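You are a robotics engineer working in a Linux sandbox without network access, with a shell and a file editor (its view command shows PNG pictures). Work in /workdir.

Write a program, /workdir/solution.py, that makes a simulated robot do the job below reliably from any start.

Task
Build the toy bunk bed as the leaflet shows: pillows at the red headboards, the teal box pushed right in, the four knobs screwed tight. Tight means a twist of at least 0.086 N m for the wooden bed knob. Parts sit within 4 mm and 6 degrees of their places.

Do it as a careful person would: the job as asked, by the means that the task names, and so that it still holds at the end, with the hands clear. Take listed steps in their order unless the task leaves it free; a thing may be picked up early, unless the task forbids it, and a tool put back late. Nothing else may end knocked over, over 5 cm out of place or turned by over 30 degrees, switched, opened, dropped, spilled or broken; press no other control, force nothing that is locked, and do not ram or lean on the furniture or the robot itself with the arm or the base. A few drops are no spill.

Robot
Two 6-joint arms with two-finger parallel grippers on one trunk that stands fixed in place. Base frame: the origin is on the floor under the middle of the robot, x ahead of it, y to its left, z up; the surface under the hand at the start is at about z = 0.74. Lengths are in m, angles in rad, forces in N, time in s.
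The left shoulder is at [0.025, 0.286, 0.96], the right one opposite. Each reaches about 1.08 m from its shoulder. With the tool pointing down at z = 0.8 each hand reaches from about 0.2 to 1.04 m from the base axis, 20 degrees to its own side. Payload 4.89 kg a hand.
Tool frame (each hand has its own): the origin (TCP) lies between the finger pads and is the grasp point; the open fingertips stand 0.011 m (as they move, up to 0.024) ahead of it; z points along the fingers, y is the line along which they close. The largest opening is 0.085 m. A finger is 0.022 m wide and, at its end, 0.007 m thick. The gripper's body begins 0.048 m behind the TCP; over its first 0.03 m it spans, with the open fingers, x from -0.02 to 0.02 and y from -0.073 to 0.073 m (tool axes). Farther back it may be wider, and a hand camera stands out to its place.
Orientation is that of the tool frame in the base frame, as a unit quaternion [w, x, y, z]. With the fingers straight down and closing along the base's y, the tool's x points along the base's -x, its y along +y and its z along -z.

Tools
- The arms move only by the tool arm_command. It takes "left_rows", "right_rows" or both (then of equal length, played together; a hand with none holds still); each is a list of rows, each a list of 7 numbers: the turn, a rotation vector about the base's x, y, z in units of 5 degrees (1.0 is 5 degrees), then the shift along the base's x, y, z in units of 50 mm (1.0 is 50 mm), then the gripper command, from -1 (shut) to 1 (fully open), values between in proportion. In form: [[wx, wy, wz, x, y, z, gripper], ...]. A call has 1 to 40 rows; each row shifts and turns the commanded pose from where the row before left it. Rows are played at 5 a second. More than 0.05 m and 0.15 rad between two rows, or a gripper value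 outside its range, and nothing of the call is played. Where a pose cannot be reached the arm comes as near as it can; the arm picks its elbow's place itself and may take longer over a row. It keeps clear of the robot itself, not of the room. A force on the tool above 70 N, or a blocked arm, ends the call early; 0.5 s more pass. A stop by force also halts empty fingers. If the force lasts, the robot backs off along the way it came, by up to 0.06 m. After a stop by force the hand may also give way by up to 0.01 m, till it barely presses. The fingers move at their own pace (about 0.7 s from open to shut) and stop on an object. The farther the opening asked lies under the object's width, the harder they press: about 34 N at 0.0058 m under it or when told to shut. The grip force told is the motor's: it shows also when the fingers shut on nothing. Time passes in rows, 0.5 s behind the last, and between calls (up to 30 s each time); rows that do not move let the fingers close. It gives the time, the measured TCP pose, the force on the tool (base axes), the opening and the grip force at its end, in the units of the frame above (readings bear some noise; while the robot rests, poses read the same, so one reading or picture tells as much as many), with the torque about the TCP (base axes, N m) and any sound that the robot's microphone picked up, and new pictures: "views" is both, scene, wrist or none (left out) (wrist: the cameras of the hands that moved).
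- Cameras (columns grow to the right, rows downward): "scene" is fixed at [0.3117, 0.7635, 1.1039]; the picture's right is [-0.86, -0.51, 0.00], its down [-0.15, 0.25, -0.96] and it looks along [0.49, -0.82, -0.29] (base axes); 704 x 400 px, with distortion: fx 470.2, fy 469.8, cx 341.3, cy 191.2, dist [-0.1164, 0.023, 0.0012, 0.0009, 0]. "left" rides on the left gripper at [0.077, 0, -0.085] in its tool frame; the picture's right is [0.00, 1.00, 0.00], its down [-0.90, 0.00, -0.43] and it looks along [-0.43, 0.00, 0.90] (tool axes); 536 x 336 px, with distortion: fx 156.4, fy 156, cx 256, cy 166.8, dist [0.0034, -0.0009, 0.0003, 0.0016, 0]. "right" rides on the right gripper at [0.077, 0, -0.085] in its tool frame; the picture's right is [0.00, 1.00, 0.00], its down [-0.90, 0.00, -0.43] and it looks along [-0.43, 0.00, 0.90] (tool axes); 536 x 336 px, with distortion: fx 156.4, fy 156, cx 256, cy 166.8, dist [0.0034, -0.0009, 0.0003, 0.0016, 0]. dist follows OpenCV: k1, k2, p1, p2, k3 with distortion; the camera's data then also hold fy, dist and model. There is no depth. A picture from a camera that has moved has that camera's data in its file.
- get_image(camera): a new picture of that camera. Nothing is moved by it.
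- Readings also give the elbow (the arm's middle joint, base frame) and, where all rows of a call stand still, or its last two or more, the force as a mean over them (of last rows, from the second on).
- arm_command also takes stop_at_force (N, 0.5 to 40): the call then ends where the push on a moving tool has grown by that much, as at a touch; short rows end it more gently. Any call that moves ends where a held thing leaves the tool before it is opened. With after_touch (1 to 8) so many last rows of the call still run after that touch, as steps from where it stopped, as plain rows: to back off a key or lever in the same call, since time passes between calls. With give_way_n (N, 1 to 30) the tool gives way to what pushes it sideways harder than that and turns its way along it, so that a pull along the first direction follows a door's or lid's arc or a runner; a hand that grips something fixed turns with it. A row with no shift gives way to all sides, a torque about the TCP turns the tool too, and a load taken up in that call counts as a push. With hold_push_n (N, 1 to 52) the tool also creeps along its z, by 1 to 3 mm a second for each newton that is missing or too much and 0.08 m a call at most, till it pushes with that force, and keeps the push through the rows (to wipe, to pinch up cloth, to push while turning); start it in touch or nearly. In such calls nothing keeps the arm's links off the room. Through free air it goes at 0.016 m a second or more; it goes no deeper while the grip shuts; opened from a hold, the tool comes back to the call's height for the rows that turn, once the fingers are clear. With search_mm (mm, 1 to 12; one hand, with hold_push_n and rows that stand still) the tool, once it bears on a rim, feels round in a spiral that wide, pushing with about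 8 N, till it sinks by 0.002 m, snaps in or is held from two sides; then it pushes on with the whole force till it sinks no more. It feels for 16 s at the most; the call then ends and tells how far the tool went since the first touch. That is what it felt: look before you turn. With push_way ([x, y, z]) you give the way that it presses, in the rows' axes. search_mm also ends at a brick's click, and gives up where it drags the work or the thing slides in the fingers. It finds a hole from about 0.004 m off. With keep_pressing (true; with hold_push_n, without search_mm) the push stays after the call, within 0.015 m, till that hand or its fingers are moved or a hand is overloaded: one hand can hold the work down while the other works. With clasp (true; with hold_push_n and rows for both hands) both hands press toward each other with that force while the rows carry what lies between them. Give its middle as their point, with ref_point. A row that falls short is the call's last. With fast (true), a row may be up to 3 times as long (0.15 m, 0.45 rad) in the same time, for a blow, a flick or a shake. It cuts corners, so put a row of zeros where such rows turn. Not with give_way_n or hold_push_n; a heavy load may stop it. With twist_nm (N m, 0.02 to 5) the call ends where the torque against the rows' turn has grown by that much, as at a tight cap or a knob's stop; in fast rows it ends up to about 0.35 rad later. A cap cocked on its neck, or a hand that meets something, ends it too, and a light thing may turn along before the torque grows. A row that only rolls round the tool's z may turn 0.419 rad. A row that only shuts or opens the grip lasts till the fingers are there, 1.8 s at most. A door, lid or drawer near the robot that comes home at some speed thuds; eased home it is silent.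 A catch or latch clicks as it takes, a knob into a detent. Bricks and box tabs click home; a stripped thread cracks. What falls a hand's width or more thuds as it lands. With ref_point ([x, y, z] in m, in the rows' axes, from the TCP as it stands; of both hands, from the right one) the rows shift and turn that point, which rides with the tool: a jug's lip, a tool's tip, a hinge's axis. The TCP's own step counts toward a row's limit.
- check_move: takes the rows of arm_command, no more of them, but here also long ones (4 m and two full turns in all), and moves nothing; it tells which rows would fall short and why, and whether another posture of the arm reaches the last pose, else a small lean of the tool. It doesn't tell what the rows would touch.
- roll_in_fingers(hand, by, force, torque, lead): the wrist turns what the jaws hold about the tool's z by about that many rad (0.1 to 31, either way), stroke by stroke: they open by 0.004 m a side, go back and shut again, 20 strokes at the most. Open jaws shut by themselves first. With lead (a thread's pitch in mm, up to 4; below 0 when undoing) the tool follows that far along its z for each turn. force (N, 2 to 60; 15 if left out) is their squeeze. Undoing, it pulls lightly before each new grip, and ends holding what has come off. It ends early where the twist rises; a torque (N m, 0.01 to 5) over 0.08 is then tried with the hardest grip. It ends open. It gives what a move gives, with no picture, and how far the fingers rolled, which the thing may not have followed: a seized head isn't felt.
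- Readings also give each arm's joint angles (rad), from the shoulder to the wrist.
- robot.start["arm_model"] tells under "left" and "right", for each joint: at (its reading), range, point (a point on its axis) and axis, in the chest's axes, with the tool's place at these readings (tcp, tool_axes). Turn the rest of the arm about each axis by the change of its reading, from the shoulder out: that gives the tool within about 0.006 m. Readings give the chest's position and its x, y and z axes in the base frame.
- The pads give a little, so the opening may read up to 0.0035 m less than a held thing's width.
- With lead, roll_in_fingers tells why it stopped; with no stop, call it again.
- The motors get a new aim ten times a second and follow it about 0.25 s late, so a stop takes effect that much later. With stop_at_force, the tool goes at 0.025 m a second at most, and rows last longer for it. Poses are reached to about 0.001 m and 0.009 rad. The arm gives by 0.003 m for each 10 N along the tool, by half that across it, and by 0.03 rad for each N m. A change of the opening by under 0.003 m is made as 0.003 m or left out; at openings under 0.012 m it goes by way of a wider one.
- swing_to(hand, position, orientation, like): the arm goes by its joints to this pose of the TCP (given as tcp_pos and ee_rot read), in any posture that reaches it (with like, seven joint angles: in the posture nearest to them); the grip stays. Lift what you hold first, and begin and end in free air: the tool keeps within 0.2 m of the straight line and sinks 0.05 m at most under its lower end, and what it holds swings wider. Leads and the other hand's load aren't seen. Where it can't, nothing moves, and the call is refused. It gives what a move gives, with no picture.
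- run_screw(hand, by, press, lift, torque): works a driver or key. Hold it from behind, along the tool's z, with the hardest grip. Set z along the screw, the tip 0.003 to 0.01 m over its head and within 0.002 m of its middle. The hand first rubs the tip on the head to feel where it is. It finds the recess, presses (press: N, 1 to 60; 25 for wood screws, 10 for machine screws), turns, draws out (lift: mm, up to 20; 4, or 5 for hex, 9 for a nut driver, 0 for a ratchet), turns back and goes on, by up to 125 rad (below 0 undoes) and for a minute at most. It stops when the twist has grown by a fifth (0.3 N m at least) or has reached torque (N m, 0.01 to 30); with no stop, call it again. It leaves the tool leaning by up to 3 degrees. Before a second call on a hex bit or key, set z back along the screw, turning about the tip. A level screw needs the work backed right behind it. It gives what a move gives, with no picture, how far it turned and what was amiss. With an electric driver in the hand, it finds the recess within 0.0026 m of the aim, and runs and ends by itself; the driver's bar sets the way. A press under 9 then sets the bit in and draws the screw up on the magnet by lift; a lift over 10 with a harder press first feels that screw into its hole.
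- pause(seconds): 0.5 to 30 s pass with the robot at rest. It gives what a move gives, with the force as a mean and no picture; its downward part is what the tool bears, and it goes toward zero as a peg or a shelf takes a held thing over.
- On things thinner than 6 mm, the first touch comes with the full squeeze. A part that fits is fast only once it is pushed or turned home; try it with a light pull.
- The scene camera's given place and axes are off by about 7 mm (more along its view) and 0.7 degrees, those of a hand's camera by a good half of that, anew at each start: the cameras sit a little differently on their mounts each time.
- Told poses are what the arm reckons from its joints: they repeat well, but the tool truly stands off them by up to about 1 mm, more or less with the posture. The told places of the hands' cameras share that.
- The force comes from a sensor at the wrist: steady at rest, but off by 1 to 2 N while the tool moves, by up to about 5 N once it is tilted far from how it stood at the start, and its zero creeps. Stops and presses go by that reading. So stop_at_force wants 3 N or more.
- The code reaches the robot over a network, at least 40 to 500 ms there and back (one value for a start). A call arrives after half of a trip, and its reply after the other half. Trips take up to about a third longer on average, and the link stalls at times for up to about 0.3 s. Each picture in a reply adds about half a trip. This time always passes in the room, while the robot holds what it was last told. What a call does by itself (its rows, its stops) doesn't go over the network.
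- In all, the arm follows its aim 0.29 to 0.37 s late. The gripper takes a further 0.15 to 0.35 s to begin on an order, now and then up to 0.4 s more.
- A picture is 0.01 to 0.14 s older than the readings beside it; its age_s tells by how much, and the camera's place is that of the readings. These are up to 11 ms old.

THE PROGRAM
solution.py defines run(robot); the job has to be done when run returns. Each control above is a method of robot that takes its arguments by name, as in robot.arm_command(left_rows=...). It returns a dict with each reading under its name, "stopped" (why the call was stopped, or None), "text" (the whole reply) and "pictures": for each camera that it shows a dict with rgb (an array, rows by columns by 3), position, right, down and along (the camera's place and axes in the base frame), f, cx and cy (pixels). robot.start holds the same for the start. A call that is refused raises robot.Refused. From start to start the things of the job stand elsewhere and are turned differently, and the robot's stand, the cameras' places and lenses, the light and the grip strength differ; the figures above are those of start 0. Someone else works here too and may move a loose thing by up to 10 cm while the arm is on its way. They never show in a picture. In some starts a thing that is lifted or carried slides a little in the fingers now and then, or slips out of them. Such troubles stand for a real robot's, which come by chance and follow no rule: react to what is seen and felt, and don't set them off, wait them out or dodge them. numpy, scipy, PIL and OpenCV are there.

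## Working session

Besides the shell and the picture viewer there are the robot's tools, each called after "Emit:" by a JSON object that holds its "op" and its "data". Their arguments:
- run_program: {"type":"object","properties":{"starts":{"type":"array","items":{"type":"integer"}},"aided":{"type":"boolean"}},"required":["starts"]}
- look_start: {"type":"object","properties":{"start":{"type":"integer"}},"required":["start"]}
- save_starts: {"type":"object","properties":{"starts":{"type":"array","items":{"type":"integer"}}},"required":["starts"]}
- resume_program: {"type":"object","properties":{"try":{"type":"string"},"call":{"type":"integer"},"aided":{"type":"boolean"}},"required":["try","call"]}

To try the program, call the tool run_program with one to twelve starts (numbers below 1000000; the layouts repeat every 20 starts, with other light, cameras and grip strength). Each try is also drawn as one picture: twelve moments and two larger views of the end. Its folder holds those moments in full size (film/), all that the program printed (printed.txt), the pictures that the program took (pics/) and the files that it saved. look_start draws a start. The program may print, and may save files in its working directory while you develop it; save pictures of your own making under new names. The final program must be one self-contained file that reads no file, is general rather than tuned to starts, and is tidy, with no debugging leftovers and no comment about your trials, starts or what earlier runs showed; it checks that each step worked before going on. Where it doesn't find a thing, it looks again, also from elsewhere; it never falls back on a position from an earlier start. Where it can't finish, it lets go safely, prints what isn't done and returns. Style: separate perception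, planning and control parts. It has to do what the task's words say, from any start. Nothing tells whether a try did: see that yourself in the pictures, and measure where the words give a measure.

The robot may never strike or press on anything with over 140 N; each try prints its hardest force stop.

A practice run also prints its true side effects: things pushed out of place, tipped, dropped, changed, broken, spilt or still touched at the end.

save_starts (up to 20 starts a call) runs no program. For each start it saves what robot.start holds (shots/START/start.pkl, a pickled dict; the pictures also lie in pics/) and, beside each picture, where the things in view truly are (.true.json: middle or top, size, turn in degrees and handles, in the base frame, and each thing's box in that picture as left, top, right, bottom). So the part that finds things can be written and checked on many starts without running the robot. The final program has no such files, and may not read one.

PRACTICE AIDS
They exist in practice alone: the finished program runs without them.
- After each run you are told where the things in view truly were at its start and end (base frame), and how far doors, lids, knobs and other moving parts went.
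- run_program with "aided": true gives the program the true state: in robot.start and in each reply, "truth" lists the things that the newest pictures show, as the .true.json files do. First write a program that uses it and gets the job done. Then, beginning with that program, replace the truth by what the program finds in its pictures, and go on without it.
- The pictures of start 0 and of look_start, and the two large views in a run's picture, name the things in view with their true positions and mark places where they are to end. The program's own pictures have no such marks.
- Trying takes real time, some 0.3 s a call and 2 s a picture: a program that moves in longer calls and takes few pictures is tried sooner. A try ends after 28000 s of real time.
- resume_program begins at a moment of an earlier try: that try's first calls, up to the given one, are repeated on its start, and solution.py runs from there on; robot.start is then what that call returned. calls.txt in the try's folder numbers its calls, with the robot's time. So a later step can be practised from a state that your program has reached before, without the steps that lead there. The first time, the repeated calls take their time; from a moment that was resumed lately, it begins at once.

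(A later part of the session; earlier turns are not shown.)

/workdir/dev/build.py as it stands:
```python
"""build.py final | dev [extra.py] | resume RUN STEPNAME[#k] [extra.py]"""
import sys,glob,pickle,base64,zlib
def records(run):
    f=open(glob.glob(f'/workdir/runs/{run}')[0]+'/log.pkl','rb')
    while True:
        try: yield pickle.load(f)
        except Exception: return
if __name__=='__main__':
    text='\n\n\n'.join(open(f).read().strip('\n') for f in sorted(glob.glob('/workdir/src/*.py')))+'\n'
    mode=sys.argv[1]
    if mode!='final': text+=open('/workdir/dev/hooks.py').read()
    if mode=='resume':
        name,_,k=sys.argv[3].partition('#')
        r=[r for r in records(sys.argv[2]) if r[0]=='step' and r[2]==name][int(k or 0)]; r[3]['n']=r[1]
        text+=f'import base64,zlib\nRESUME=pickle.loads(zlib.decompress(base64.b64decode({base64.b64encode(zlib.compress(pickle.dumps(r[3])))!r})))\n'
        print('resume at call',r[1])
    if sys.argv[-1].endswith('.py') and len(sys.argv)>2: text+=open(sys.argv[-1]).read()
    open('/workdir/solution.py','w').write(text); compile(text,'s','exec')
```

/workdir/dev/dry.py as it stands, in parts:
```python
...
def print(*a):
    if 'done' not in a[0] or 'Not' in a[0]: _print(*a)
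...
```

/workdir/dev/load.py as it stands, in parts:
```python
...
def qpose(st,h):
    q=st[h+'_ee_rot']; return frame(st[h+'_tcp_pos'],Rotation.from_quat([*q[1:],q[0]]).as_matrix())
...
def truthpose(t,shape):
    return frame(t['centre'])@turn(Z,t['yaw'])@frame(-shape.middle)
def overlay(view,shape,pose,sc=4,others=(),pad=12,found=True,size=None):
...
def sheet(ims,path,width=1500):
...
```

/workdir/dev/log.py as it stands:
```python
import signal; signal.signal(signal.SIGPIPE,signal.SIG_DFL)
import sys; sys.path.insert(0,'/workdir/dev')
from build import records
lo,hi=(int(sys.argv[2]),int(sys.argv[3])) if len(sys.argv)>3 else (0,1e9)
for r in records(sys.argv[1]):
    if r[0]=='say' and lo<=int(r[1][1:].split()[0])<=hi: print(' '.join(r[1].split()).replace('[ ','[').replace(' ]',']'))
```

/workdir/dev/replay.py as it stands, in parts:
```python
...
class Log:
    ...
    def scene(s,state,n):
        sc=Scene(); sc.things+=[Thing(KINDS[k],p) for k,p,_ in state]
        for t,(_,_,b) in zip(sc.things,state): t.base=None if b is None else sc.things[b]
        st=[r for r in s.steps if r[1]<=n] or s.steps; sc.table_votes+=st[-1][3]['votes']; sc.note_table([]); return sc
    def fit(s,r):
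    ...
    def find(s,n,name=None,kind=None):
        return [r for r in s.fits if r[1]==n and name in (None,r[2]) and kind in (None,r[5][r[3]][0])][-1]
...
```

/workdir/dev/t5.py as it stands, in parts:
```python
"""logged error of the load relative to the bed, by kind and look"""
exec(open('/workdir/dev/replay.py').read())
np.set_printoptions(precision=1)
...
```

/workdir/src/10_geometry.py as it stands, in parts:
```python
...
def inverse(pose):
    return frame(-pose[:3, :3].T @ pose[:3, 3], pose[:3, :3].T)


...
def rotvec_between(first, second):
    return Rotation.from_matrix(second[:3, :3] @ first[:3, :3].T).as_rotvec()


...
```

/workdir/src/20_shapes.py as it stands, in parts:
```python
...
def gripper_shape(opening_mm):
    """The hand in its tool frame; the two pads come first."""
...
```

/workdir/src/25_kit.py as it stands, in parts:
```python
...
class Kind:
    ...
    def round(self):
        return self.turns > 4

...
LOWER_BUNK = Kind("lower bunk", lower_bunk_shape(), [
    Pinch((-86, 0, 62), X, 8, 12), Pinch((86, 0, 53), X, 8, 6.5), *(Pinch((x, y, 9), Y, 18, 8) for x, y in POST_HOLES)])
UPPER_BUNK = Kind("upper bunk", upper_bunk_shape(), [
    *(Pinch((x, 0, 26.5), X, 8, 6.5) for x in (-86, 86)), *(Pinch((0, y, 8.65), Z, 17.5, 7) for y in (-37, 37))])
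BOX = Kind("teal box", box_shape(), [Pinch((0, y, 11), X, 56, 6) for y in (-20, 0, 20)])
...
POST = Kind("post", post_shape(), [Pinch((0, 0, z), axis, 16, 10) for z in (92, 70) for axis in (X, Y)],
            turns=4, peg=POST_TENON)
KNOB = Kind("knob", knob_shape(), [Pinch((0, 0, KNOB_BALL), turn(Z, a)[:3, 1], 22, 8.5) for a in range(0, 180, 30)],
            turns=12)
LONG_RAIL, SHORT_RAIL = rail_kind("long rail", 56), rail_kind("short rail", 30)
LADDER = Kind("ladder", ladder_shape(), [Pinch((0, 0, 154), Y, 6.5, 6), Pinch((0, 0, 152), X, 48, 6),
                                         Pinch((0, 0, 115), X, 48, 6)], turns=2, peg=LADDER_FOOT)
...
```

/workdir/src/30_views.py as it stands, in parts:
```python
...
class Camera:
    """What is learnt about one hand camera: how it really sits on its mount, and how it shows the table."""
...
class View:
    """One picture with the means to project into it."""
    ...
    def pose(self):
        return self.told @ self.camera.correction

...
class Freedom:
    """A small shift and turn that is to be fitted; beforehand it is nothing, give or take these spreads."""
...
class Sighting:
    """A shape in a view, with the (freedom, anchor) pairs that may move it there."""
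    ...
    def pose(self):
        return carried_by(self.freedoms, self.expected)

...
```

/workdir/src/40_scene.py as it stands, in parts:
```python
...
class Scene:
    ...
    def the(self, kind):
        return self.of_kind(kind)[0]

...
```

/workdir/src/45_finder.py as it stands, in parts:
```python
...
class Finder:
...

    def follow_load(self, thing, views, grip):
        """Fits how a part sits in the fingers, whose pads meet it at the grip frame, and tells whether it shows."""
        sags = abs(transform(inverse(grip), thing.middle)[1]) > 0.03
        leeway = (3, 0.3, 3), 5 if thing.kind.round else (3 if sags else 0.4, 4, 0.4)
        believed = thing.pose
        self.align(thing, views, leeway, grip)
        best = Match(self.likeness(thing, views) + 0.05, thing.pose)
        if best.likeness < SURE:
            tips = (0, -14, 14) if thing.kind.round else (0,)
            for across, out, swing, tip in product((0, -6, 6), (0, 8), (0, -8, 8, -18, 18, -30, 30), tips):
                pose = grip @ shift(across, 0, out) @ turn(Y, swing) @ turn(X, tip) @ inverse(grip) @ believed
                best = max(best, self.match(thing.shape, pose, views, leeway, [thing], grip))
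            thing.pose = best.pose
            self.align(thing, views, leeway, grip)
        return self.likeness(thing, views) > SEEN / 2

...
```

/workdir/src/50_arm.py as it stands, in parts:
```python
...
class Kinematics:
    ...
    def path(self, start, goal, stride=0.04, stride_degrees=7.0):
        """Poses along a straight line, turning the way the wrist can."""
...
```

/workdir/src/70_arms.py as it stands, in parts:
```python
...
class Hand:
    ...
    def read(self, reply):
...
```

```bash
cd /workdir && cat src/30_views.py
```

```text
# ======================================================================================
# Perception: pictures
# ======================================================================================

TABLE_HEIGHT = 0.74

# Redness, blueness and brightness of each paint against the table (logarithms), and their spreads.
PAINT_LOOKS = {
    TABLE: ((0.0, 0.0, -0.1), (0.03, 0.03, 0.25)),
    WHITE: ((0.18, 0.02, 0.25), (0.035, 0.035, 0.33)),
    WOOD: ((0.355, -0.19, -0.05), (0.04, 0.046, 0.3)),
    BOARD: ((0.265, -0.118, 0.2), (0.03, 0.03, 0.25)),
    RED: ((0.88, 0.02, -0.4), (0.16, 0.07, 0.3)),
    TEAL: ((-0.57, 0.18, -0.45), (0.22, 0.06, 0.3)),
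    GREEN: ((-0.26, -0.33, -0.3), (0.09, 0.07, 0.28)),
    BLUE: ((-0.11, 0.37, -0.15), (0.055, 0.05, 0.3)),
    YELLOW: ((0.34, -0.52, -0.05), (0.035, 0.11, 0.25)),
    DARK: ((0.16, 0.19, -1.15), (0.08, 0.09, 0.35)),
}


class Camera:
    """What is learnt about one hand camera: how it really sits on its mount, and how it shows the table."""

    def __init__(self):
        self.correction = np.eye(4)
        self.table_colour = np.array([125.0, 148.0, 122.0])


class View:
    """One picture with the means to project into it."""

    def __init__(self, picture, camera, blockers=()):
        self.told = rigid(frame(picture["position"], np.column_stack([picture[k] for k in ("right", "down", "along")])))
        self.camera, self.blockers = camera, list(blockers)
        self.rgb = np.asarray(picture["rgb"], np.float32)
        self.focal = np.array([picture["f"], picture.get("fy", picture["f"])])
        self.centre = np.array([picture["cx"], picture["cy"]])
        self.distortion = np.asarray(picture.get("dist", np.zeros(5)), float)
        self.size = np.array(self.rgb.shape[1::-1])
        self.table_colour = camera.table_colour = self.measure_table_colour()

    @property
    def pose(self):
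        return self.told @ self.camera.correction

    def pixels(self, points):
        """The pixels of points given in the camera's frame."""
        flat = np.clip(points[..., :2] / np.maximum(points[..., 2:], 1e-4), -2.5, 2.5)
        x, y = flat[..., 0], flat[..., 1]
        k1, k2, p1, p2, k3 = self.distortion
        r2 = x * x + y * y
        radial = 1 + r2 * (k1 + r2 * (k2 + r2 * k3))
        bent = np.stack([x * radial + 2 * p1 * x * y + p2 * (r2 + 2 * x * x),
                         y * radial + 2 * p2 * x * y + p1 * (r2 + 2 * y * y)], -1)
        return bent * self.focal + self.centre

    def project(self, points):
        return self.pixels(transform(inverse(self.pose), points))

    def rays(self, pixels):
        """Unit rays through pixels, in the camera's frame."""
        flat = ((np.asarray(pixels, float) - self.centre) / self.focal).reshape(-1, 1, 2)
        flat = cv2.undistortPoints(flat, np.eye(3), self.distortion).reshape(-1, 2)
        return unit(np.column_stack([flat, np.ones(len(flat))]))

    def on_plane(self, pixels, height):
        """Where the rays through pixels meet the level plane at a height."""
        rays, origin = self.rays(pixels) @ self.pose[:3, :3].T, self.pose[:3, 3]
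        return origin + rays * (height - origin[2]) / np.minimum(rays[:, 2:], -1e-3)

    def shows(self, points, border=3):
        points = transform(inverse(self.pose), points)
        pixels = self.pixels(points)
        return ((pixels > border) & (pixels < self.size - 1 - border)).all(-1) & (points[..., 2] > 0.02)

    def hidden(self, points, others=()):
        """Which base frame points lie behind a hand or behind other (shape, pose) pairs."""
        hidden = np.zeros(len(points), bool)
        for shape, pose in [*self.blockers, *others]:
            origin = transform(inverse(pose), self.pose[:3, 3])
            offsets = transform(inverse(pose), points) - origin
            to_middle, rays = shape.middle - origin, unit(offsets)
            if (to_middle @ to_middle - (rays @ to_middle) ** 2 < shape.radius ** 2).any():
                hidden |= shape.cast(origin, rays)[0] < norm(offsets, axis=1) - 1.5 * MM
        return hidden

    def measure_table_colour(self):
        pixels = np.mgrid[0:self.size[0]:6, 0:self.size[1]:6].reshape(2, -1).T
        colours = self.rgb[pixels[:, 1], pixels[:, 0]]
        shares = colours[:, ::2] / (colours[:, 1:2] + 1)
        near = norm(self.on_plane(pixels, TABLE_HEIGHT) - self.pose[:3, 3], axis=1) < 0.6
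        green = near & (colours[:, 1] > 60) & ((shares > 0.66) & (shares < 0.93)).all(1)
        return np.median(colours[green], axis=0) if green.sum() > 150 else self.camera.table_colour

    @cached_property
    def paints(self):
        """For each paint, a picture of how likely each pixel is to show it."""
        red, green, blue = np.log(cv2.GaussianBlur(self.rgb, (3, 3), 0.6) / self.table_colour + 0.1, dtype="f4").T
        brightness = (red + green + blue) / 3
        looks = (red - green, blue - green - 0.15 * brightness, brightness)
        odds = np.empty((len(PAINT_LOOKS), *self.rgb.shape[:2]), np.float32)
        for paint, (means, spreads) in PAINT_LOOKS.items():
            misfit = sum(((look - mean) / spread) ** 2 for look, mean, spread in zip(looks, means, spreads))
            odds[paint] = (1 + misfit.T / 8) ** -5.5 / np.prod(spreads)
        return odds / (odds.sum(0) + np.float32(0.1))

    def fill(self, image, points, value):
        """Paints the silhouette of a convex body with these corners."""
        points = transform(inverse(self.pose), points)
        points = points[points[:, 2] > 0.01]
        if len(points) > 2:
            fill_hull(image, self.pixels(points), value)


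def fill_hull(image, pixels, value):
    cv2.fillConvexPoly(image, cv2.convexHull(np.round(pixels * 16).astype(np.int32)), float(value), shift=4)


def sample(image, pixels):
    """Bilinear samples of an image at an array of pixels."""
    grid = np.asarray(pixels, np.float32).reshape(len(pixels), -1, 2)
    values = cv2.remap(image, grid, None, cv2.INTER_LINEAR, borderMode=cv2.BORDER_REPLICATE)
    return values.reshape(pixels.shape[:-1] + image.shape[2:])


@dataclass
class Outline:
    """Short pieces of the edges of a shape, in its own frame."""
    points: np.ndarray      # middles
    halves: np.ndarray      # half of each piece
    paints: np.ndarray      # the paints on either side; -1 is the background

    def where(self, keep):
        return Outline(self.points[keep], self.halves[keep], self.paints[keep])

    def drawn(self, pose, view):
        """The pieces in a picture: middles, halves and unit normals."""
        to_camera = inverse(view.pose) @ pose
        pixels = view.pixels(transform(to_camera, self.points))
        along = view.pixels(transform(to_camera, self.points + self.halves)) - pixels
        return pixels, along, unit(along[:, ::-1] * (1, -1))


def outline(shape, pose, view, others=(), spacing=3.0):
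    """The edges that a view should show of a shape at a pose, in pieces a few pixels long."""
    to_camera = inverse(view.pose) @ pose
    eye = inverse(to_camera)[:3, 3]
    ends = shape.points[shape.edges]
    facing = (shape.edge_normals * (eye - ends.mean(1))[:, None]).sum(2) > 0
    edges = np.flatnonzero((facing[:, 0] != facing[:, 1]) | (shape.sharp & facing.all(1)))
    lengths = norm(np.diff(view.pixels(transform(to_camera, ends[edges])), axis=1)[:, 0], axis=1)
    counts = np.where(lengths > 0.6, np.clip(np.round(lengths / spacing), 1, 40), 0).astype(int)
    edge, count = np.repeat(edges, counts), np.repeat(counts, counts)[:, None]
    share = ((np.arange(len(edge)) - np.repeat(np.cumsum(counts) - counts, counts))[:, None] + 0.5) / count
    direction = ends[edge, 1] - ends[edge, 0]
    pieces = Outline(ends[edge, 0] + direction * share, direction / (2 * count), np.zeros((len(edge), 2), int))
    in_picture = view.shows(transform(pose, pieces.points))
    pieces, edge = pieces.where(in_picture), edge[in_picture]
    ranges = norm(pieces.points - eye, axis=1)
    in_front = shape.cast(eye, unit(pieces.points - eye))[0] > ranges - np.where(shape.on_mark[edge], 4, 0.4) * MM
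    pieces, ranges = pieces.where(in_front), ranges[in_front]
    if not len(ranges):
        return pieces
    pixels, _, across = pieces.drawn(pose, view)
    rays = view.rays(np.vstack([pixels + step * across for step in (-0.15, 0.15, -2.3, 2.3)]))
    _, normals, paints = shape.cast(eye, rays @ to_camera[:3, :3])
    normals, paints = normals.reshape(4, -1, 3), paints.reshape(4, -1)
    beside = rays.reshape(4, -1, 3)[2:] * (ranges[:, None] - 5 * MM)
    covered = view.hidden(transform(view.pose, beside.reshape(-1, 3)), others).reshape(2, -1).any(0)
    broad_faces = (paints == paints[0]).all(0) & ((normals[:2] * normals[2:]).sum(2) > 0.6).all(0)
    crease = broad_faces & ((normals[0] * normals[1]).sum(1) < 0.6)
    pieces.paints = paints[:2].T
    return pieces.where(((paints[0] != paints[1]) | crease) & ~covered)


def match_edges(view, drawn, reach):
    """For each drawn piece, how far along its normal the picture's edge lies, and how distinct it is."""
    pixels, along, across = (value[:, None, None] for value in drawn)
    offsets = np.arange(-reach - 1, reach + 1.01, 0.5)
    grid = pixels + offsets[:, None, None] * across + np.array([-0.67, 0, 0.67])[:, None] * along
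    colours = sample(view.rgb, grid).mean(2)
    steps = colours[:, 3:-1] - colours[:, 1:-3] + 0.5 * (colours[:, 4:] - colours[:, :-4])
    offsets, strength = offsets[2:-2], norm(steps, axis=2) / 2
    inner = strength[:, 1:-1]
    peaks = (inner >= strength[:, :-2]) & (inner > strength[:, 2:])
    merit = peaks * np.sqrt(inner) * np.exp(-0.5 * (offsets[1:-1] / (0.7 * reach)) ** 2)
    rows, best = np.arange(len(merit)), merit.argmax(1) + 1
    before, peak, after = (strength[rows, best + k] for k in (-1, 0, 1))
    found = offsets[best] + 0.25 * (after - before) / np.maximum(2 * peak - before - after, 1e-6)
    weight = (merit.max(1) > 0) * peak ** 2 / (peak ** 2 + 10.0 ** 2)
    return np.where(weight > 0, found, 0), weight


class Freedom:
    """A small shift and turn that is to be fitted; beforehand it is nothing, give or take these spreads."""

    def __init__(self, mm, degrees):
        self.spread = np.concatenate([np.broadcast_to(mm, 3) * MM, np.radians(np.broadcast_to(degrees, 3))])
        self.amounts = np.zeros(6)      # in spreads

    @property
    def motion(self):
        twist = self.amounts * self.spread
        return frame(twist[:3]) @ spin(twist[3:])

    def about(self, anchor):
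        """The motion in the base frame, if it is meant in the anchor's frame."""
        return anchor @ self.motion @ inverse(anchor)


def carried_by(freedoms, pose):
    """A pose after the motions of (freedom, anchor) pairs."""
    for freedom, anchor in freedoms:
        pose = freedom.about(anchor) @ pose
    return pose


@dataclass
class Sighting:
    """A shape in a view, with the (freedom, anchor) pairs that may move it there."""
    shape: Shape
    expected: np.ndarray
    view: View
    others: list
    freedoms: list

    @property
    def pose(self):
        return carried_by(self.freedoms, self.expected)

    def equations(self, pieces, reach, columns):
        """How each freedom moves each piece across itself, how far it has to go, and its weight."""
        pose = self.pose
        points = transform(pose, pieces.points)
        pixels, along, across = drawn = pieces.drawn(pose, self.view)
        miss, weight = match_edges(self.view, drawn, reach)
        pull = ((self.view.project(points + 1e-5 * np.eye(3)[:, None]) - pixels) * across).sum(2).T / 1e-5
        slopes = np.zeros((len(points), len(columns), 6))
        for freedom, anchor in self.freedoms:
            axes, lever = anchor[:3, :3], np.cross(points - anchor[:3, 3], pull)
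            slopes[:, columns[freedom]] = np.hstack([pull @ axes, lever @ axes]) * freedom.spread
        return slopes.reshape(len(points), -1), miss, weight * np.minimum(norm(along, axis=1) / 1.5, 1)


def fit(sightings, *rounds):
    """Sets the freedoms so that the shapes' edges lie on the pictures'. A round lists reaches in pixels."""
    freedoms = list(dict.fromkeys(freedom for seen in sightings for freedom, _ in seen.freedoms))
    columns = {freedom: index for index, freedom in enumerate(freedoms)}
    for reaches in rounds or ((4, 3, 2), (1.5, 1.5)):
        outlines = [(seen, outline(seen.shape, seen.pose, seen.view, seen.others)) for seen in sightings]
        for reach in reaches:
            rows = [seen.equations(pieces, reach, columns) for seen, pieces in outlines if len(pieces.points) > 2]
            if not rows:
                return
            slopes, misses, weights = (np.concatenate(column) for column in zip(*rows))
            so_far = np.concatenate([freedom.amounts for freedom in freedoms])
            step = np.zeros(len(so_far))
            for tolerance in reach * np.array([1, 0.6, 0.4, 0.3, 0.25, 0.25]):
                weighted = slopes.T * (weights / (1 + ((misses - slopes @ step) / tolerance) ** 2))
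                step = np.linalg.solve(weighted @ slopes + np.eye(len(step)), weighted @ misses - so_far)
            for freedom, change in zip(freedoms, step.reshape(-1, 6)):
                freedom.amounts += change


def likeness(shape, pose, views, others=()):
    """From 0 to 1, how well the views show the shape at that pose, by its edges and by its paints."""
    points, normals, paints = (values[:400] for values in shape.skin)
    edges, colours = np.array([0.0, 2.0]), np.zeros((2, len(PAINT_LOOKS)))
    for view in views:
        pieces = outline(shape, pose, view, others)
        pieces = pieces.where(pieces.paints[:, 0] != pieces.paints[:, 1])
        if len(pieces.points) < 3:
            continue
        drawn = pieces.drawn(pose, view)
        miss, weight = match_edges(view, drawn, 2.5)
        lengths = np.minimum(norm(drawn[1], axis=1), 3)
        edges += (lengths * np.sqrt(weight) * np.exp(-0.5 * (miss / 0.7) ** 2)).sum(), lengths.sum()
        eye, spots = transform(inverse(pose), view.pose[:3, 3]), transform(pose, points)
        rays = unit(points - eye)
        in_front = shape.cast(eye, rays)[0] > norm(points - eye, axis=1) - 0.5 * MM
        area = np.maximum(-(normals * rays).sum(1), 0) * (in_front & view.shows(spots) & ~view.hidden(spots, others))
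        column, row = np.clip(np.round(view.project(spots)), 0, view.size - 1).astype(int).T
        for total, values in zip(colours, (area * np.sqrt(view.paints[paints, row, column]), area)):
            np.add.at(total, paints, values)
    importance = np.sqrt(colours[1])
    by_paint = (colours[0] / np.maximum(importance, 1e-9)).sum() / (importance.sum() + 1e-9)
    return float(by_paint * edges[0] / edges[1])
```

```bash
cd /workdir && export OMP_NUM_THREADS=1 && cat > dev/x1.py <<'EOF'
exec(open('/workdir/dev/replay.py').read())
L=Log('022_start47'); ims=[]
f,t,views,h=L.fit(L.find(70,'follow_load'))
print([ (rotvec_between(np.eye(4),v.camera.correction)*57.3, v.camera.correction[:3,3]*1000) for v in views])
bed=f.scene.the(LOWER_BUNK)
for v in views:
    ims.append(v.rgb[...,::-1].astype(np.uint8))
for v in views:
    ims.append(overlay(v,bed.shape,bed.pose,size=(700,500))); ims.append(overlay(v,t.shape,t.after,size=(700,500)))
sheet(ims,'v/a.png')
EOF
python3 dev/x1.py; sed -n '/^def box_shape/,/^def post_shape/p' src/20_shapes.py
```

```text
[(array([-0.1  ,  0.37 ,  0.262]), array([-0.915, -1.53 ,  5.248])), (array([ 0.397,  0.19 , -0.18 ]), array([ 0.763,  0.796, -2.863]))]
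def box_shape():
    handle = shift(0, -36, 9.8) @ turn(X, 90)
    return Shape(tray((27.9, 35.8), (24.8, 32.7), 0, 3, 18.5, TEAL)
                 + [lathe([(r, z[0]), (r, z[1])], WOOD, handle, 12) for r, z in ((2.8, (0, 6.2)), (4.8, (6.2, 9)))])


def finger_reach(opening):
    """How far the fingertips stand ahead of the TCP: they swing forward as they close."""
    return (np.sqrt(57.5 ** 2 - (opening / MM / 2 - 5.7) ** 2) - 33) * MM


@lru_cache(maxsize=None)
def gripper_shape(opening_mm):
    """The hand in its tool frame; the two pads come first."""
    h, tip = opening_mm / 2, finger_reach(opening_mm * MM) / MM
    elbow = (np.interp(h, (0, 17.5, 42.5), (55, 61, 62)), np.interp(h, (0, 17.5, 42.5), (-63, -72, -87)))

    def plates(half_width, outline):
        return [Solid([(x, s * y, z) for x in span(half_width) for y, z in outline], DARK) for s in (-1, 1)]

    pads = plates(11, [(h, tip), (h + 7.5, tip), (h + 7.5, tip - 38), (h, tip - 38)])
    backs = plates(8, [(h + 7, tip - 4), (h + 13, tip - 8), (h + 15, tip - 40), (h + 7, tip - 40)])
    knuckles = plates(14, [(h + 2, tip - 38), (h + 14, tip - 38), (h + 31, tip - 46), (elbow[0] + 7, elbow[1]),
                           (elbow[0] + 3, elbow[1] - 7), (30, -90), (h + 2, tip - 50)])
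    links = plates(19.5, [(h + 2, tip - 40), (h + 13, tip - 40), (h + 14, tip - 48), (20, -83), (7, -80), (7, -72)])
    palm = plates(19.5, [(0, -52), (17, -52), (30, -60), (38, -76), (38, -100), (0, -100)])
    body = lathe([(24, -82), (39, -98), (39, -190)], DARK, sides=12)
    socket = block((-62, -36), 16, (-130, -88), DARK)
    camera = Solid([(x, y, z) for y in (-24, 24) for x, z in ((66, -90), (88, -80), (99, -102), (77, -113))], DARK)
    bracket = Solid([(x, y, z) for y in (-9, 9) for x, z in ((72, -98), (77, -110), (36, -135), (36, -118))], DARK)
    return Shape(pads + backs + knuckles + links + palm + [body, socket, camera, bracket])
```

View /workdir/v/a.png

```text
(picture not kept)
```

```bash
cd /workdir && export OMP_NUM_THREADS=1 && cat > dev/cal.py <<'EOF'
"""reference camera mounts from truth"""
exec(open('/workdir/dev/replay.py').read())
np.set_printoptions(precision=1)
NAMES={'lower toy':LOWER_BUNK,'upper toy':UPPER_BUNK,'bed post':POST,'long':LONG_RAIL,'short':SHORT_RAIL,'ladder':LADDER,'bed box':BOX,'bed knob':KNOB}
def view_of(L,k,cams):
    _,_,side,p,truth=L.pics[k]; st=L.calls[max(c for c in L.calls if c<k)][3] if min(L.calls)<k else None
    bl=[(gripper_shape(round(np.clip(st[h+'_opening']*1000,0,85))),qpose(st,h)) for h in cams] if st else []
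    v=View({**p,'rgb':np.array(Image.open(L.files[k]).convert('RGB'))},cams[side],bl); v.truth=truth or []; v.name=f'{k}{side[0]}'; v.st=st; v.side=side; return v
def show(C): return f'{C[:3,3]*1000} {(rotvec_between(np.eye(4),C)*573)}'
if __name__=='__main__':
  for d in sorted(glob.glob('/workdir/runs/'+sys.argv[1])):
    run=os.path.basename(d); L=Log(run); cams={'left':Camera(),'right':Camera()}
    old=[c[0] for c in L.steps[0][3]['cams']]
    for c,x in zip(cams.values(),old): c.correction=x
    ks=sorted(L.pics); ks=ks[2:30]+ks[30:200:4]
    views=[view_of(L,k,cams) for k in ks]
    for it in range(2):
        mounts={c:Freedom((4,4,8),0.6) for c in cams.values()}; S=[]
        for v in views:
            B=[(k.shape,truthpose(t,k.shape),t) for t in v.truth for n,k in NAMES.items() if n in t['name'] and not t.get('tilt')]
            S+=[Sighting(s,p,v,[(a,b) for a,b,u in B if u is not t],[(mounts[v.camera],v.pose)]) for s,p,t in B if norm(p[:3,3]-v.pose[:3,3])<0.45]
        fit(S,(3,2,1.5,1.5))
        for c,m in mounts.items(): c.correction=c.correction@inverse(m.motion)
    pickle.dump([c.correction for c in cams.values()],open(d+'/mount.pkl','wb'))
    print(run,*[f'| true {show(c.correction)} err {show(inverse(c.correction)@o)}' for c,o in zip(cams.values(),old)],flush=True)
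EOF
(timeout 550 python3 dev/cal.py '022_*' > /tmp/c1.txt 2>&1 &) ; timeout 550 python3 dev/cal.py '021_*' > /tmp/c2.txt 2>&1; sleep 5; cat /tmp/c1.txt /tmp/c2.txt | tr -s ' '
```

```text
022_start38 | true [-0.6 5.5 0.3] [ 1.3 -1.3 -1.5] err [-0.6 0.5 0.1] [ 0.2 1.5 -0.6] | true [-0.1 0.5 -6.7] [-1.7 1.9 -1.7] err [0.9 1.6 1.1] [ 1.2 -0.4 -1.8]
022_start39 | true [ 4.4 -1.6 -3.9] [ 3.6 -0.6 2.6] err [ 0.5 -1. -0.2] [-1.3 -0.1 0.1] | true [-0.4 2.3 5. ] [ 4.3 2. -0.2] err [ 0.5 -0.1 -0.4] [ 0.5 -0.5 0.5]
022_start41 | true [3.4 1. 3.9] [-0.9 0.9 -2.2] err [ 0.3 0.5 -0.1] [ 0.6 -0.6 -0. ] | true [ 4.1 -1.4 -1.3] [-2.2 -2.6 -0.5] err [ 0.6 -0.4 -0.7] [-0.8 -0.6 0.4]
022_start43 | true [-1.2 -3.5 -5.9] [-0.5 1.1 3.3] err [-0.3 0.6 -1.4] [0.2 0.7 0.5] | true [-1.7 1.1 -1.2] [ 0.5 -0.5 2.7] err [ 0.2 -0.2 -0.6] [-0.8 -0.3 0.5]
022_start47 | true [-0.2 -1.7 3.8] [-4. 2.9 3.1] err [-0.8 0.2 1.5] [ 3. 0.8 -0.5] | true [ 1.2 0.3 -3.4] [ 3.5 1.2 -0.1] err [-0.4 0.5 0.5] [ 0.5 0.7 -1.7]
022_start49 | true [ 1.6 3.1 -12.4] [-0.8 -0.9 -1.1] err [ 0.2 -0.1 -0.7] [-0.5 0.5 0.6] | true [ 1.6 -1.3 -0.5] [3.3 2.8 5.5] err [ 0.6 0.1 -0.4] [-0.4 -0.2 -0.1]
022_start53 | true [ 5.1 0. -6.6] [-6.4 2.2 2.7] err [-0.5 1.1 -1.4] [ 1.5 0.7 -0.2] | true [ 3. -0.2 4.4] [ 2.9 -1.6 -6. ] err [-0.9 0.6 -0.9] [-0.6 0.7 -0.4]
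022_start57 | true [-2.5 1.6 -2.6] [4.7 3.4 0.9] err [ 0.4 0.1 -0.8] [-0.5 0.7 0. ] | true [ 0. -2.2 -3.1] [-1.9 1.6 0. ] err [0.2 0.9 0.5] [ 1.6 0.5 -0.7]
021_start34 | true [2.4 6.5 0.8] [ 0.9 -2.4 -0.6] err [-0.1 0.5 -1.1] [0.7 0.2 0.9] | true [-0.8 0.2 -6.3] [ 0.4 -5.6 2.4] err [ 0.6 -0.4 -0.8] [-0.3 -0.1 0.3]
021_start35 | true [ 1.8 1. -2.8] [-0.7 1.5 -3.5] err [ 0.1 0.9 -1.5] [-0.8 -0.6 1.4] | true [-0.5 5.4 2.5] [-3.9 8.3 -0.1] err [-0.1 -0.8 -1.7] [-1.4 -1.2 3. ]
021_start36 | true [-1.1 1.3 14. ] [ 1. 0.8 -3.8] err [-0.1 0.6 -1.6] [0.2 0.1 1.1] | true [-2.3 0.4 -5.8] [ 2. 4.8 -0.8] err [ 0.3 -0.4 -0.7] [-0.9 -0.3 0.2]
021_start37 | true [ 1.7 -1.7 -5.1] [1.3 0.7 1. ] err [-0.3 0.3 -1. ] [-0.5 1.2 0.1] | true [-4.6 -4. -4.6] [-1.9 -0.9 1.5] err [0.1 0.2 0. ] [-0.3 0.1 -0.3]
021_start38 | true [-0.6 5.4 0.3] [ 1. -1.2 -1.5] err [-0.7 0.7 -0. ] [ 0.6 1.5 -0.6] | true [-0.5 0.3 -6.3] [-2.7 2.1 -2. ] err [1.3 1.7 0.8] [ 2.1 -0.6 -1.6]
021_start39 | true [ 4.2 -2.2 -3.9] [ 2.2 -0.3 2.7] err [ 0.6 -0.2 -0.4] [ 0.2 -0.4 -0. ] | true [-0.8 2.3 4.4] [ 5. 2. -0.7] err [ 0.8 -0. 0. ] [-0.2 -0.5 0.8]
021_start40 | true [-0.6 1.3 4.7] [1.1 3.7 0.7] err [ 0.1 0.7 -0.8] [1.3 0.4 1.5] | true [ 2.5 0.9 10.5] [ 2.6 -0.8 -5.7] err [ 1.5 -1. -0.2] [-2.3 -0.7 1.6]
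021_start41 | true [3.5 0.4 4.1] [-2.1 0.8 -2.4] err [ 0.4 1.1 -0.3] [ 1.7 -0.7 0.3] | true [ 4.3 -1.7 -1.6] [-3. -1.9 -0.2] err [ 0.4 -0.1 -0.4] [ 0.1 -1.6 0.2]
```

```bash
cd /workdir && export OMP_NUM_THREADS=1 && for r in runs/021* runs/022*; do python3 dev/log.py $(basename $r) > $r/log.txt; done; grep -h follow_drawer runs/02[12]*/log.txt | awk '{print $8}' | tr '\n' ' '; echo; for s in 38 39 41 43; do echo == $s; grep -v ' > ' runs/022_start$s/log.txt | grep -B3 -A26 TROUBLE | grep -vE "locate (drilled|plain|lower|upper|ladder|blue|yellow|long|short)" | cut -c1-150 | head -22; done
```

```text
0.61 0.43 0.49 0.49 0.58 0.46 0.52 0.42 0.60 0.47 0.43 0.56 0.39 0.41 0.56 0.38 0.49 0.41 0.40 0.38 0.58 0.40 0.47 0.50 0.37 0.58 0.43 0.42 0.42 0.55 0.46 0.37 0.33 0.50 0.39 0.38 0.61 0.40 0.45 0.45 0.30 0.24 0.26 0.64 0.44 0.48 0.55 0.37 0.40 0.63 0.36 0.46 
== 38
[146 294s] PICK post right at [8.7 -0. -0. 87.] to [40.6 -0.1 -0. -43.4] tool [-0. 0. 106.5] open 30
[150 307s] locate post True like 0.48 moved [0.8 0.6] tilt 0.1 err [0.3 1. 0.5] yaw -1.8 truetilt 0 1.0s
[152 312s] locate post True like 0.66 moved [1. 1.5] tilt 0.8 err [0.2 2. 0.3] yaw -0.5 truetilt 0 0.0s
[156 320s] TROUBLE the post slipped out of the fingers
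[173 345s] locate post True like 0.54 moved [0.6 0.2] tilt 0.2 err [0.4 0.8 0.7] yaw -0.8 truetilt 0 3.7s
[173 345s] locate knob True like 0.70 moved [1.1 0.3] tilt 0.3 err [0.6 -0.4 0.6] yaw -10.9 truetilt 0 0.0s
[173 345s] locate knob True like 0.65 moved [0.6 0.] tilt 0.0 err [0.9 1.2 0.6] yaw 11.4 truetilt 0 0.0s
[173 345s] locate knob True like 0.54 moved [0.8 0.2] tilt 0.2 err [0.6 0.8 0.6] yaw -9.0 truetilt 0 0.0s
[173 345s] locate knob True like 0.67 moved [0.9 0.] tilt 0.0 err [1.3 0.3 0.6] yaw -7.4 truetilt 0 0.0s
[173 345s] strayed teal box False like 0.00 moved [0. 0.] tilt 0.1 err [3. 0.6 -0.5] yaw -0.9 truetilt 0 1.8s
[173 345s] strayed blue mattress False like 0.54 moved [0. 0.] tilt 0.1 err [0.1 -0.9 -0.3] yaw 0.1 truetilt 0 0.1s
[173 345s] strayed post False like 0.51 moved [0. 0.] tilt 0.1 err [0.3 -0.8 0.3] yaw 0.1 truetilt 0 0.0s
[173 345s] strayed post False like 0.39 moved [0. 0.] tilt 0.1 err [-0.3 -0.5 0.2] yaw -0.9 truetilt 0 0.1s
[173 345s] suspect post like 0.58 tilt 0 [855.8 -136.2 828.] err [0.8 0.8 0.] yaw 1.3 truetilt 0 6.4s
[173 345s] locate post True like 0.55 moved [0.2 0.7] tilt 0.4 err [0.8 0.9 0.2] yaw 0.7 truetilt 0 0.1s
[173 345s] STEP front head post
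[173 345s] PICK post right at [10.4 -0. 0.4 -10.7] to [40.6 -0.1 -0. -43.4] tool [0. 0. 106.5] open 30
[177 370s] locate post True like 0.72 moved [1.2 0.8] tilt 0.6 err [1.9 1.3 0.2] yaw 0.6 truetilt 0 0.0s
[179 374s] locate post True like 0.71 moved [0.6 0.8] tilt 1.3 err [2.5 1.3 0.2] yaw 0.5 truetilt 0 0.0s
[185 384s] follow_load post True like 0.47 moved [2.2 1.7] tilt 1.4 err [1.4 0.8 0.1] yaw -0.5 truetilt 1 1.7s
== 39
[150 325s] STEP front head post
[150 325s] PICK post right at [7.2 -0. 0. 74.6] to [39. -0. -0. -40.9] tool [0. 0. 106.5] open 30
[154 338s] locate post False like 0.24 moved [0. 0.] tilt 0.0 err [-0.8 -0.4 0.5] yaw -3.2 truetilt 0 1.1s
[154 338s] TROUBLE the post isn't where it was
[170 368s] locate post True like 0.64 moved [0.4 2.1] tilt 0.2 err [-0.4 0.2 0.8] yaw -0.4 truetilt 0 0.1s
[170 368s] locate knob True like 0.57 moved [0.4 0.1] tilt 0.1 err [-0.6 0.9 0.8] yaw -5.8 truetilt 0 0.0s
[170 368s] locate knob True like 0.62 moved [0.4 0.1] tilt 0.1 err [-0.6 0.3 0.8] yaw -5.8 truetilt 0 0.1s
[170 368s] locate knob True like 0.57 moved [0.4 0.1] tilt 0.1 err [-0.1 0.6 0.8] yaw -5.5 truetilt 0 0.1s
[170 368s] locate knob True like 0.63 moved [0.3 0.1] tilt 0.1 err [-0.3 0.3 0.8] yaw 4.9 truetilt 0 0.1s
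[170 368s] strayed teal box False like 0.00 moved [0. 0.] tilt 0.1 err [-0.7 0.1 -0.6] yaw 1.6 truetilt 0 2.0s
[170 368s] strayed blue mattress False like 0.55 moved [0. 0.] tilt 0.1 err [-0.1 -1.3 -0.4] yaw 0.1 truetilt 0 0.1s
[170 368s] strayed post False like 0.49 moved [0. 0.] tilt 0.1 err [-0.4 -0.5 0.2] yaw 0.1 truetilt 0 0.1s
[170 368s] strayed post False like 0.60 moved [0. 0.] tilt 0.1 err [-1. -0.4 0.1] yaw 0.1 truetilt 0 0.1s
[170 368s] suspect post like 0.64 tilt 0 [874.1 -182.1 810.4] err [-0.9 -0.1 0.4] yaw -0.5 truetilt 0 6.0s
[170 368s] locate post True like 0.68 moved [0.4 1.] tilt 0.0 err [-0.8 -0. 0.8] yaw 0.5 truetilt 0 0.1s
[170 368s] STEP front head post
[170 368s] PICK post right at [7.2 -0. -0. 78.3] to [39. -0.1 -0. -40.9] tool [0. 0. 106.5] open 30
[173 392s] locate post True like 0.43 moved [1.1 1.4] tilt 0.2 err [-1.9 -0.4 0.8] yaw -0.8 truetilt 0 1.2s
[175 398s] locate post True like 0.43 moved [0.5 0.5] tilt 0.6 err [-1.8 0. 0.9] yaw -0.9 truetilt 0 1.3s
[181 412s] follow_load post True like 0.63 moved [2.4 1.3] tilt 1.4 err [-1.2 -0.1 0.2] yaw 0.1 truetilt 1 0.1s
== 41
[399 829s] PICK knob right at [-5.7 -0. -0. -34.4] to [22.4 -0. -0.3 4.9] tool [-0. 0. 43.8] open 36
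[404 848s] locate knob True like 0.54 moved [1.2 0.2] tilt 0.2 err [0.5 0. 0.6] yaw -6.0 truetilt 0 0.4s
[406 853s] locate knob False like 0.05 moved [0. 0.] tilt 0.2 err [-72.5 -23. 0.6] yaw -6.1 truetilt 0 0.5s
[406 853s] TROUBLE the knob isn't where it was
[422 878s] strayed teal box False like 0.09 moved [0. 0.] tilt 0.3 err [3. -2.8 -0.4] yaw 1.0 truetilt 0 2.7s
[422 878s] strayed blue mattress False like 0.34 moved [0. 0.] tilt 0.3 err [-1.1 -0.1 -0.] yaw -0.3 truetilt 0 0.1s
[422 878s] strayed post False like 0.51 moved [0. 0.] tilt 0.3 err [-0.8 0.6 0.2] yaw 2.7 truetilt 0 0.1s
[422 878s] strayed post False like 0.59 moved [0. 0.] tilt 0.3 err [0.5 -0.2 1.] yaw 2.7 truetilt 0 0.1s
[422 878s] strayed post False like 0.59 moved [0. 0.] tilt 0.3 err [-0.7 0.3 0.1] yaw 2.7 truetilt 0 0.1s
[422 878s] strayed post False like 0.46 moved [0. 0.] tilt 0.3 err [0.5 -0.5 0.9] yaw 0.7 truetilt 0 0.1s
[422 878s] strayed upper bunk False like 0.70 moved [0. 0.] tilt 0.3 err [-0.1 -0.6 -0.2] yaw 0.4 truetilt 0 0.1s
[422 878s] strayed knob False like 0.55 moved [0. 0.] tilt 0.3 err [-0.3 -0.2 -1.] yaw 1.7 truetilt 0 0.0s
[422 878s] strayed knob False like 0.57 moved [0. 0.] tilt 0.3 err [-0.1 -1. -0.3] yaw -2.8 truetilt 0 0.1s
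[422 878s] strayed knob False like 0.51 moved [0. 0.] tilt 0.3 err [-0.2 -0.1 -0.2] yaw -0.7 truetilt 0 0.0s
[422 878s] suspect knob like 0.59 tilt 0 [591.7 -307.8 783.4] err [-0.3 -0.8 1.4] yaw -6.9 truetilt 0 3.0s
[422 878s] locate knob True like 0.56 moved [0.1 0.1] tilt 0.1 err [-0.2 -0.8 1.4] yaw -7.0 truetilt 0 1.8s
[422 878s] STEP front foot knob
[422 878s] PICK knob right at [-2.3 0.1 -0.1 21.3] to [22.4 -0. -0.3 -25.] tool [0. 0. 43.8] open 36
[425 900s] locate knob True like 0.64 moved [0.4 0.3] tilt 0.4 err [-0.6 -0.7 1.4] yaw -7.0 truetilt 0 0.0s
[427 905s] locate knob True like 0.70 moved [0.2 0.2] tilt 0.4 err [-0.8 -0.7 1.3] yaw -7.2 truetilt 0 0.0s
[433 915s] follow_load knob True like 0.57 moved [1.8 2.5] tilt 2.6 err [-0. 0.1 0.4] yaw -6.9 truetilt 1 0.1s
== 43
[118 221s] PICK post right at [11.5 -0. -0. 83.3] to [36.3 -0.2 0. -38.2] tool [0. 0. 106.5] open 30
[123 237s] locate post True like 0.68 moved [0.1 0.1] tilt 0.1 err [-0.5 -0.7 0.5] yaw -0.1 truetilt 0 0.0s
[125 241s] locate post True like 0.60 moved [1. 0.4] tilt 0.2 err [-0.8 0.2 0.5] yaw 0.2 truetilt 0 0.0s
[129 251s] TROUBLE the post slipped out of the fingers
[146 274s] locate post True like 0.59 moved [0.4 0.4] tilt 0.1 err [0.3 -0.5 0.9] yaw -0.8 truetilt 0 0.0s
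[146 274s] locate post True like 0.57 moved [0.4 0.3] tilt 0.3 err [-0.4 -0.3 0.9] yaw -1.1 truetilt 0 0.1s
[146 274s] locate post True like 0.59 moved [0.4 0.8] tilt 0.5 err [-0. -0.1 0.9] yaw -0.2 truetilt 0 0.1s
[146 274s] locate knob True like 0.79 moved [0.4 0.1] tilt 0.1 err [-0.7 -0.3 0.8] yaw -6.0 truetilt 0 0.1s
[146 274s] locate knob True like 0.64 moved [0.4 0.2] tilt 0.2 err [0.2 -0.4 0.8] yaw -4.8 truetilt 0 0.0s
[146 274s] locate knob True like 0.76 moved [0.4 0.1] tilt 0.1 err [-0.4 -1. 0.8] yaw -5.4 truetilt 0 0.0s
[146 274s] locate knob True like 0.76 moved [0.4 0.] tilt 0.0 err [0. -0.1 0.8] yaw -6.6 truetilt 0 0.0s
[146 274s] strayed teal box False like 0.11 moved [0. 0.] tilt 0.2 err [3.4 -1.2 0.3] yaw -1.2 truetilt 0 3.1s
[146 274s] strayed blue mattress False like 0.76 moved [0. 0.] tilt 0.2 err [0.4 -0.9 0.4] yaw 0.2 truetilt 0 0.1s
[146 274s] suspect post like 0.69 tilt 0 [620.1 68.1 805.1] err [0.1 0.1 0.1] yaw -2.0 truetilt 0 6.7s
[146 274s] locate post True like 0.59 moved [0.2 2.9] tilt 0.4 err [0.3 0.1 0.2] yaw 0.9 truetilt 0 0.1s
[146 274s] STEP back head post
[146 274s] PICK post right at [30.8 -0.3 -0.2 -12.9] to [36.3 -0.2 0. -38.1] tool [-0. -0. 106.5] open 30
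[150 295s] locate post True like 0.77 moved [0.6 0.8] tilt 0.6 err [0.8 0.3 0.2] yaw 0.1 truetilt 0 0.0s
[152 299s] locate post True like 0.68 moved [0.3 0.9] tilt 0.3 err [0.9 0.5 0.2] yaw -0.6 truetilt 0 0.0s
[158 306s] follow_load post True like 0.73 moved [0.4 0.2] tilt 0.7 err [0.3 -0.5 0.7] yaw 0.2 truetilt 1 0.1s
```

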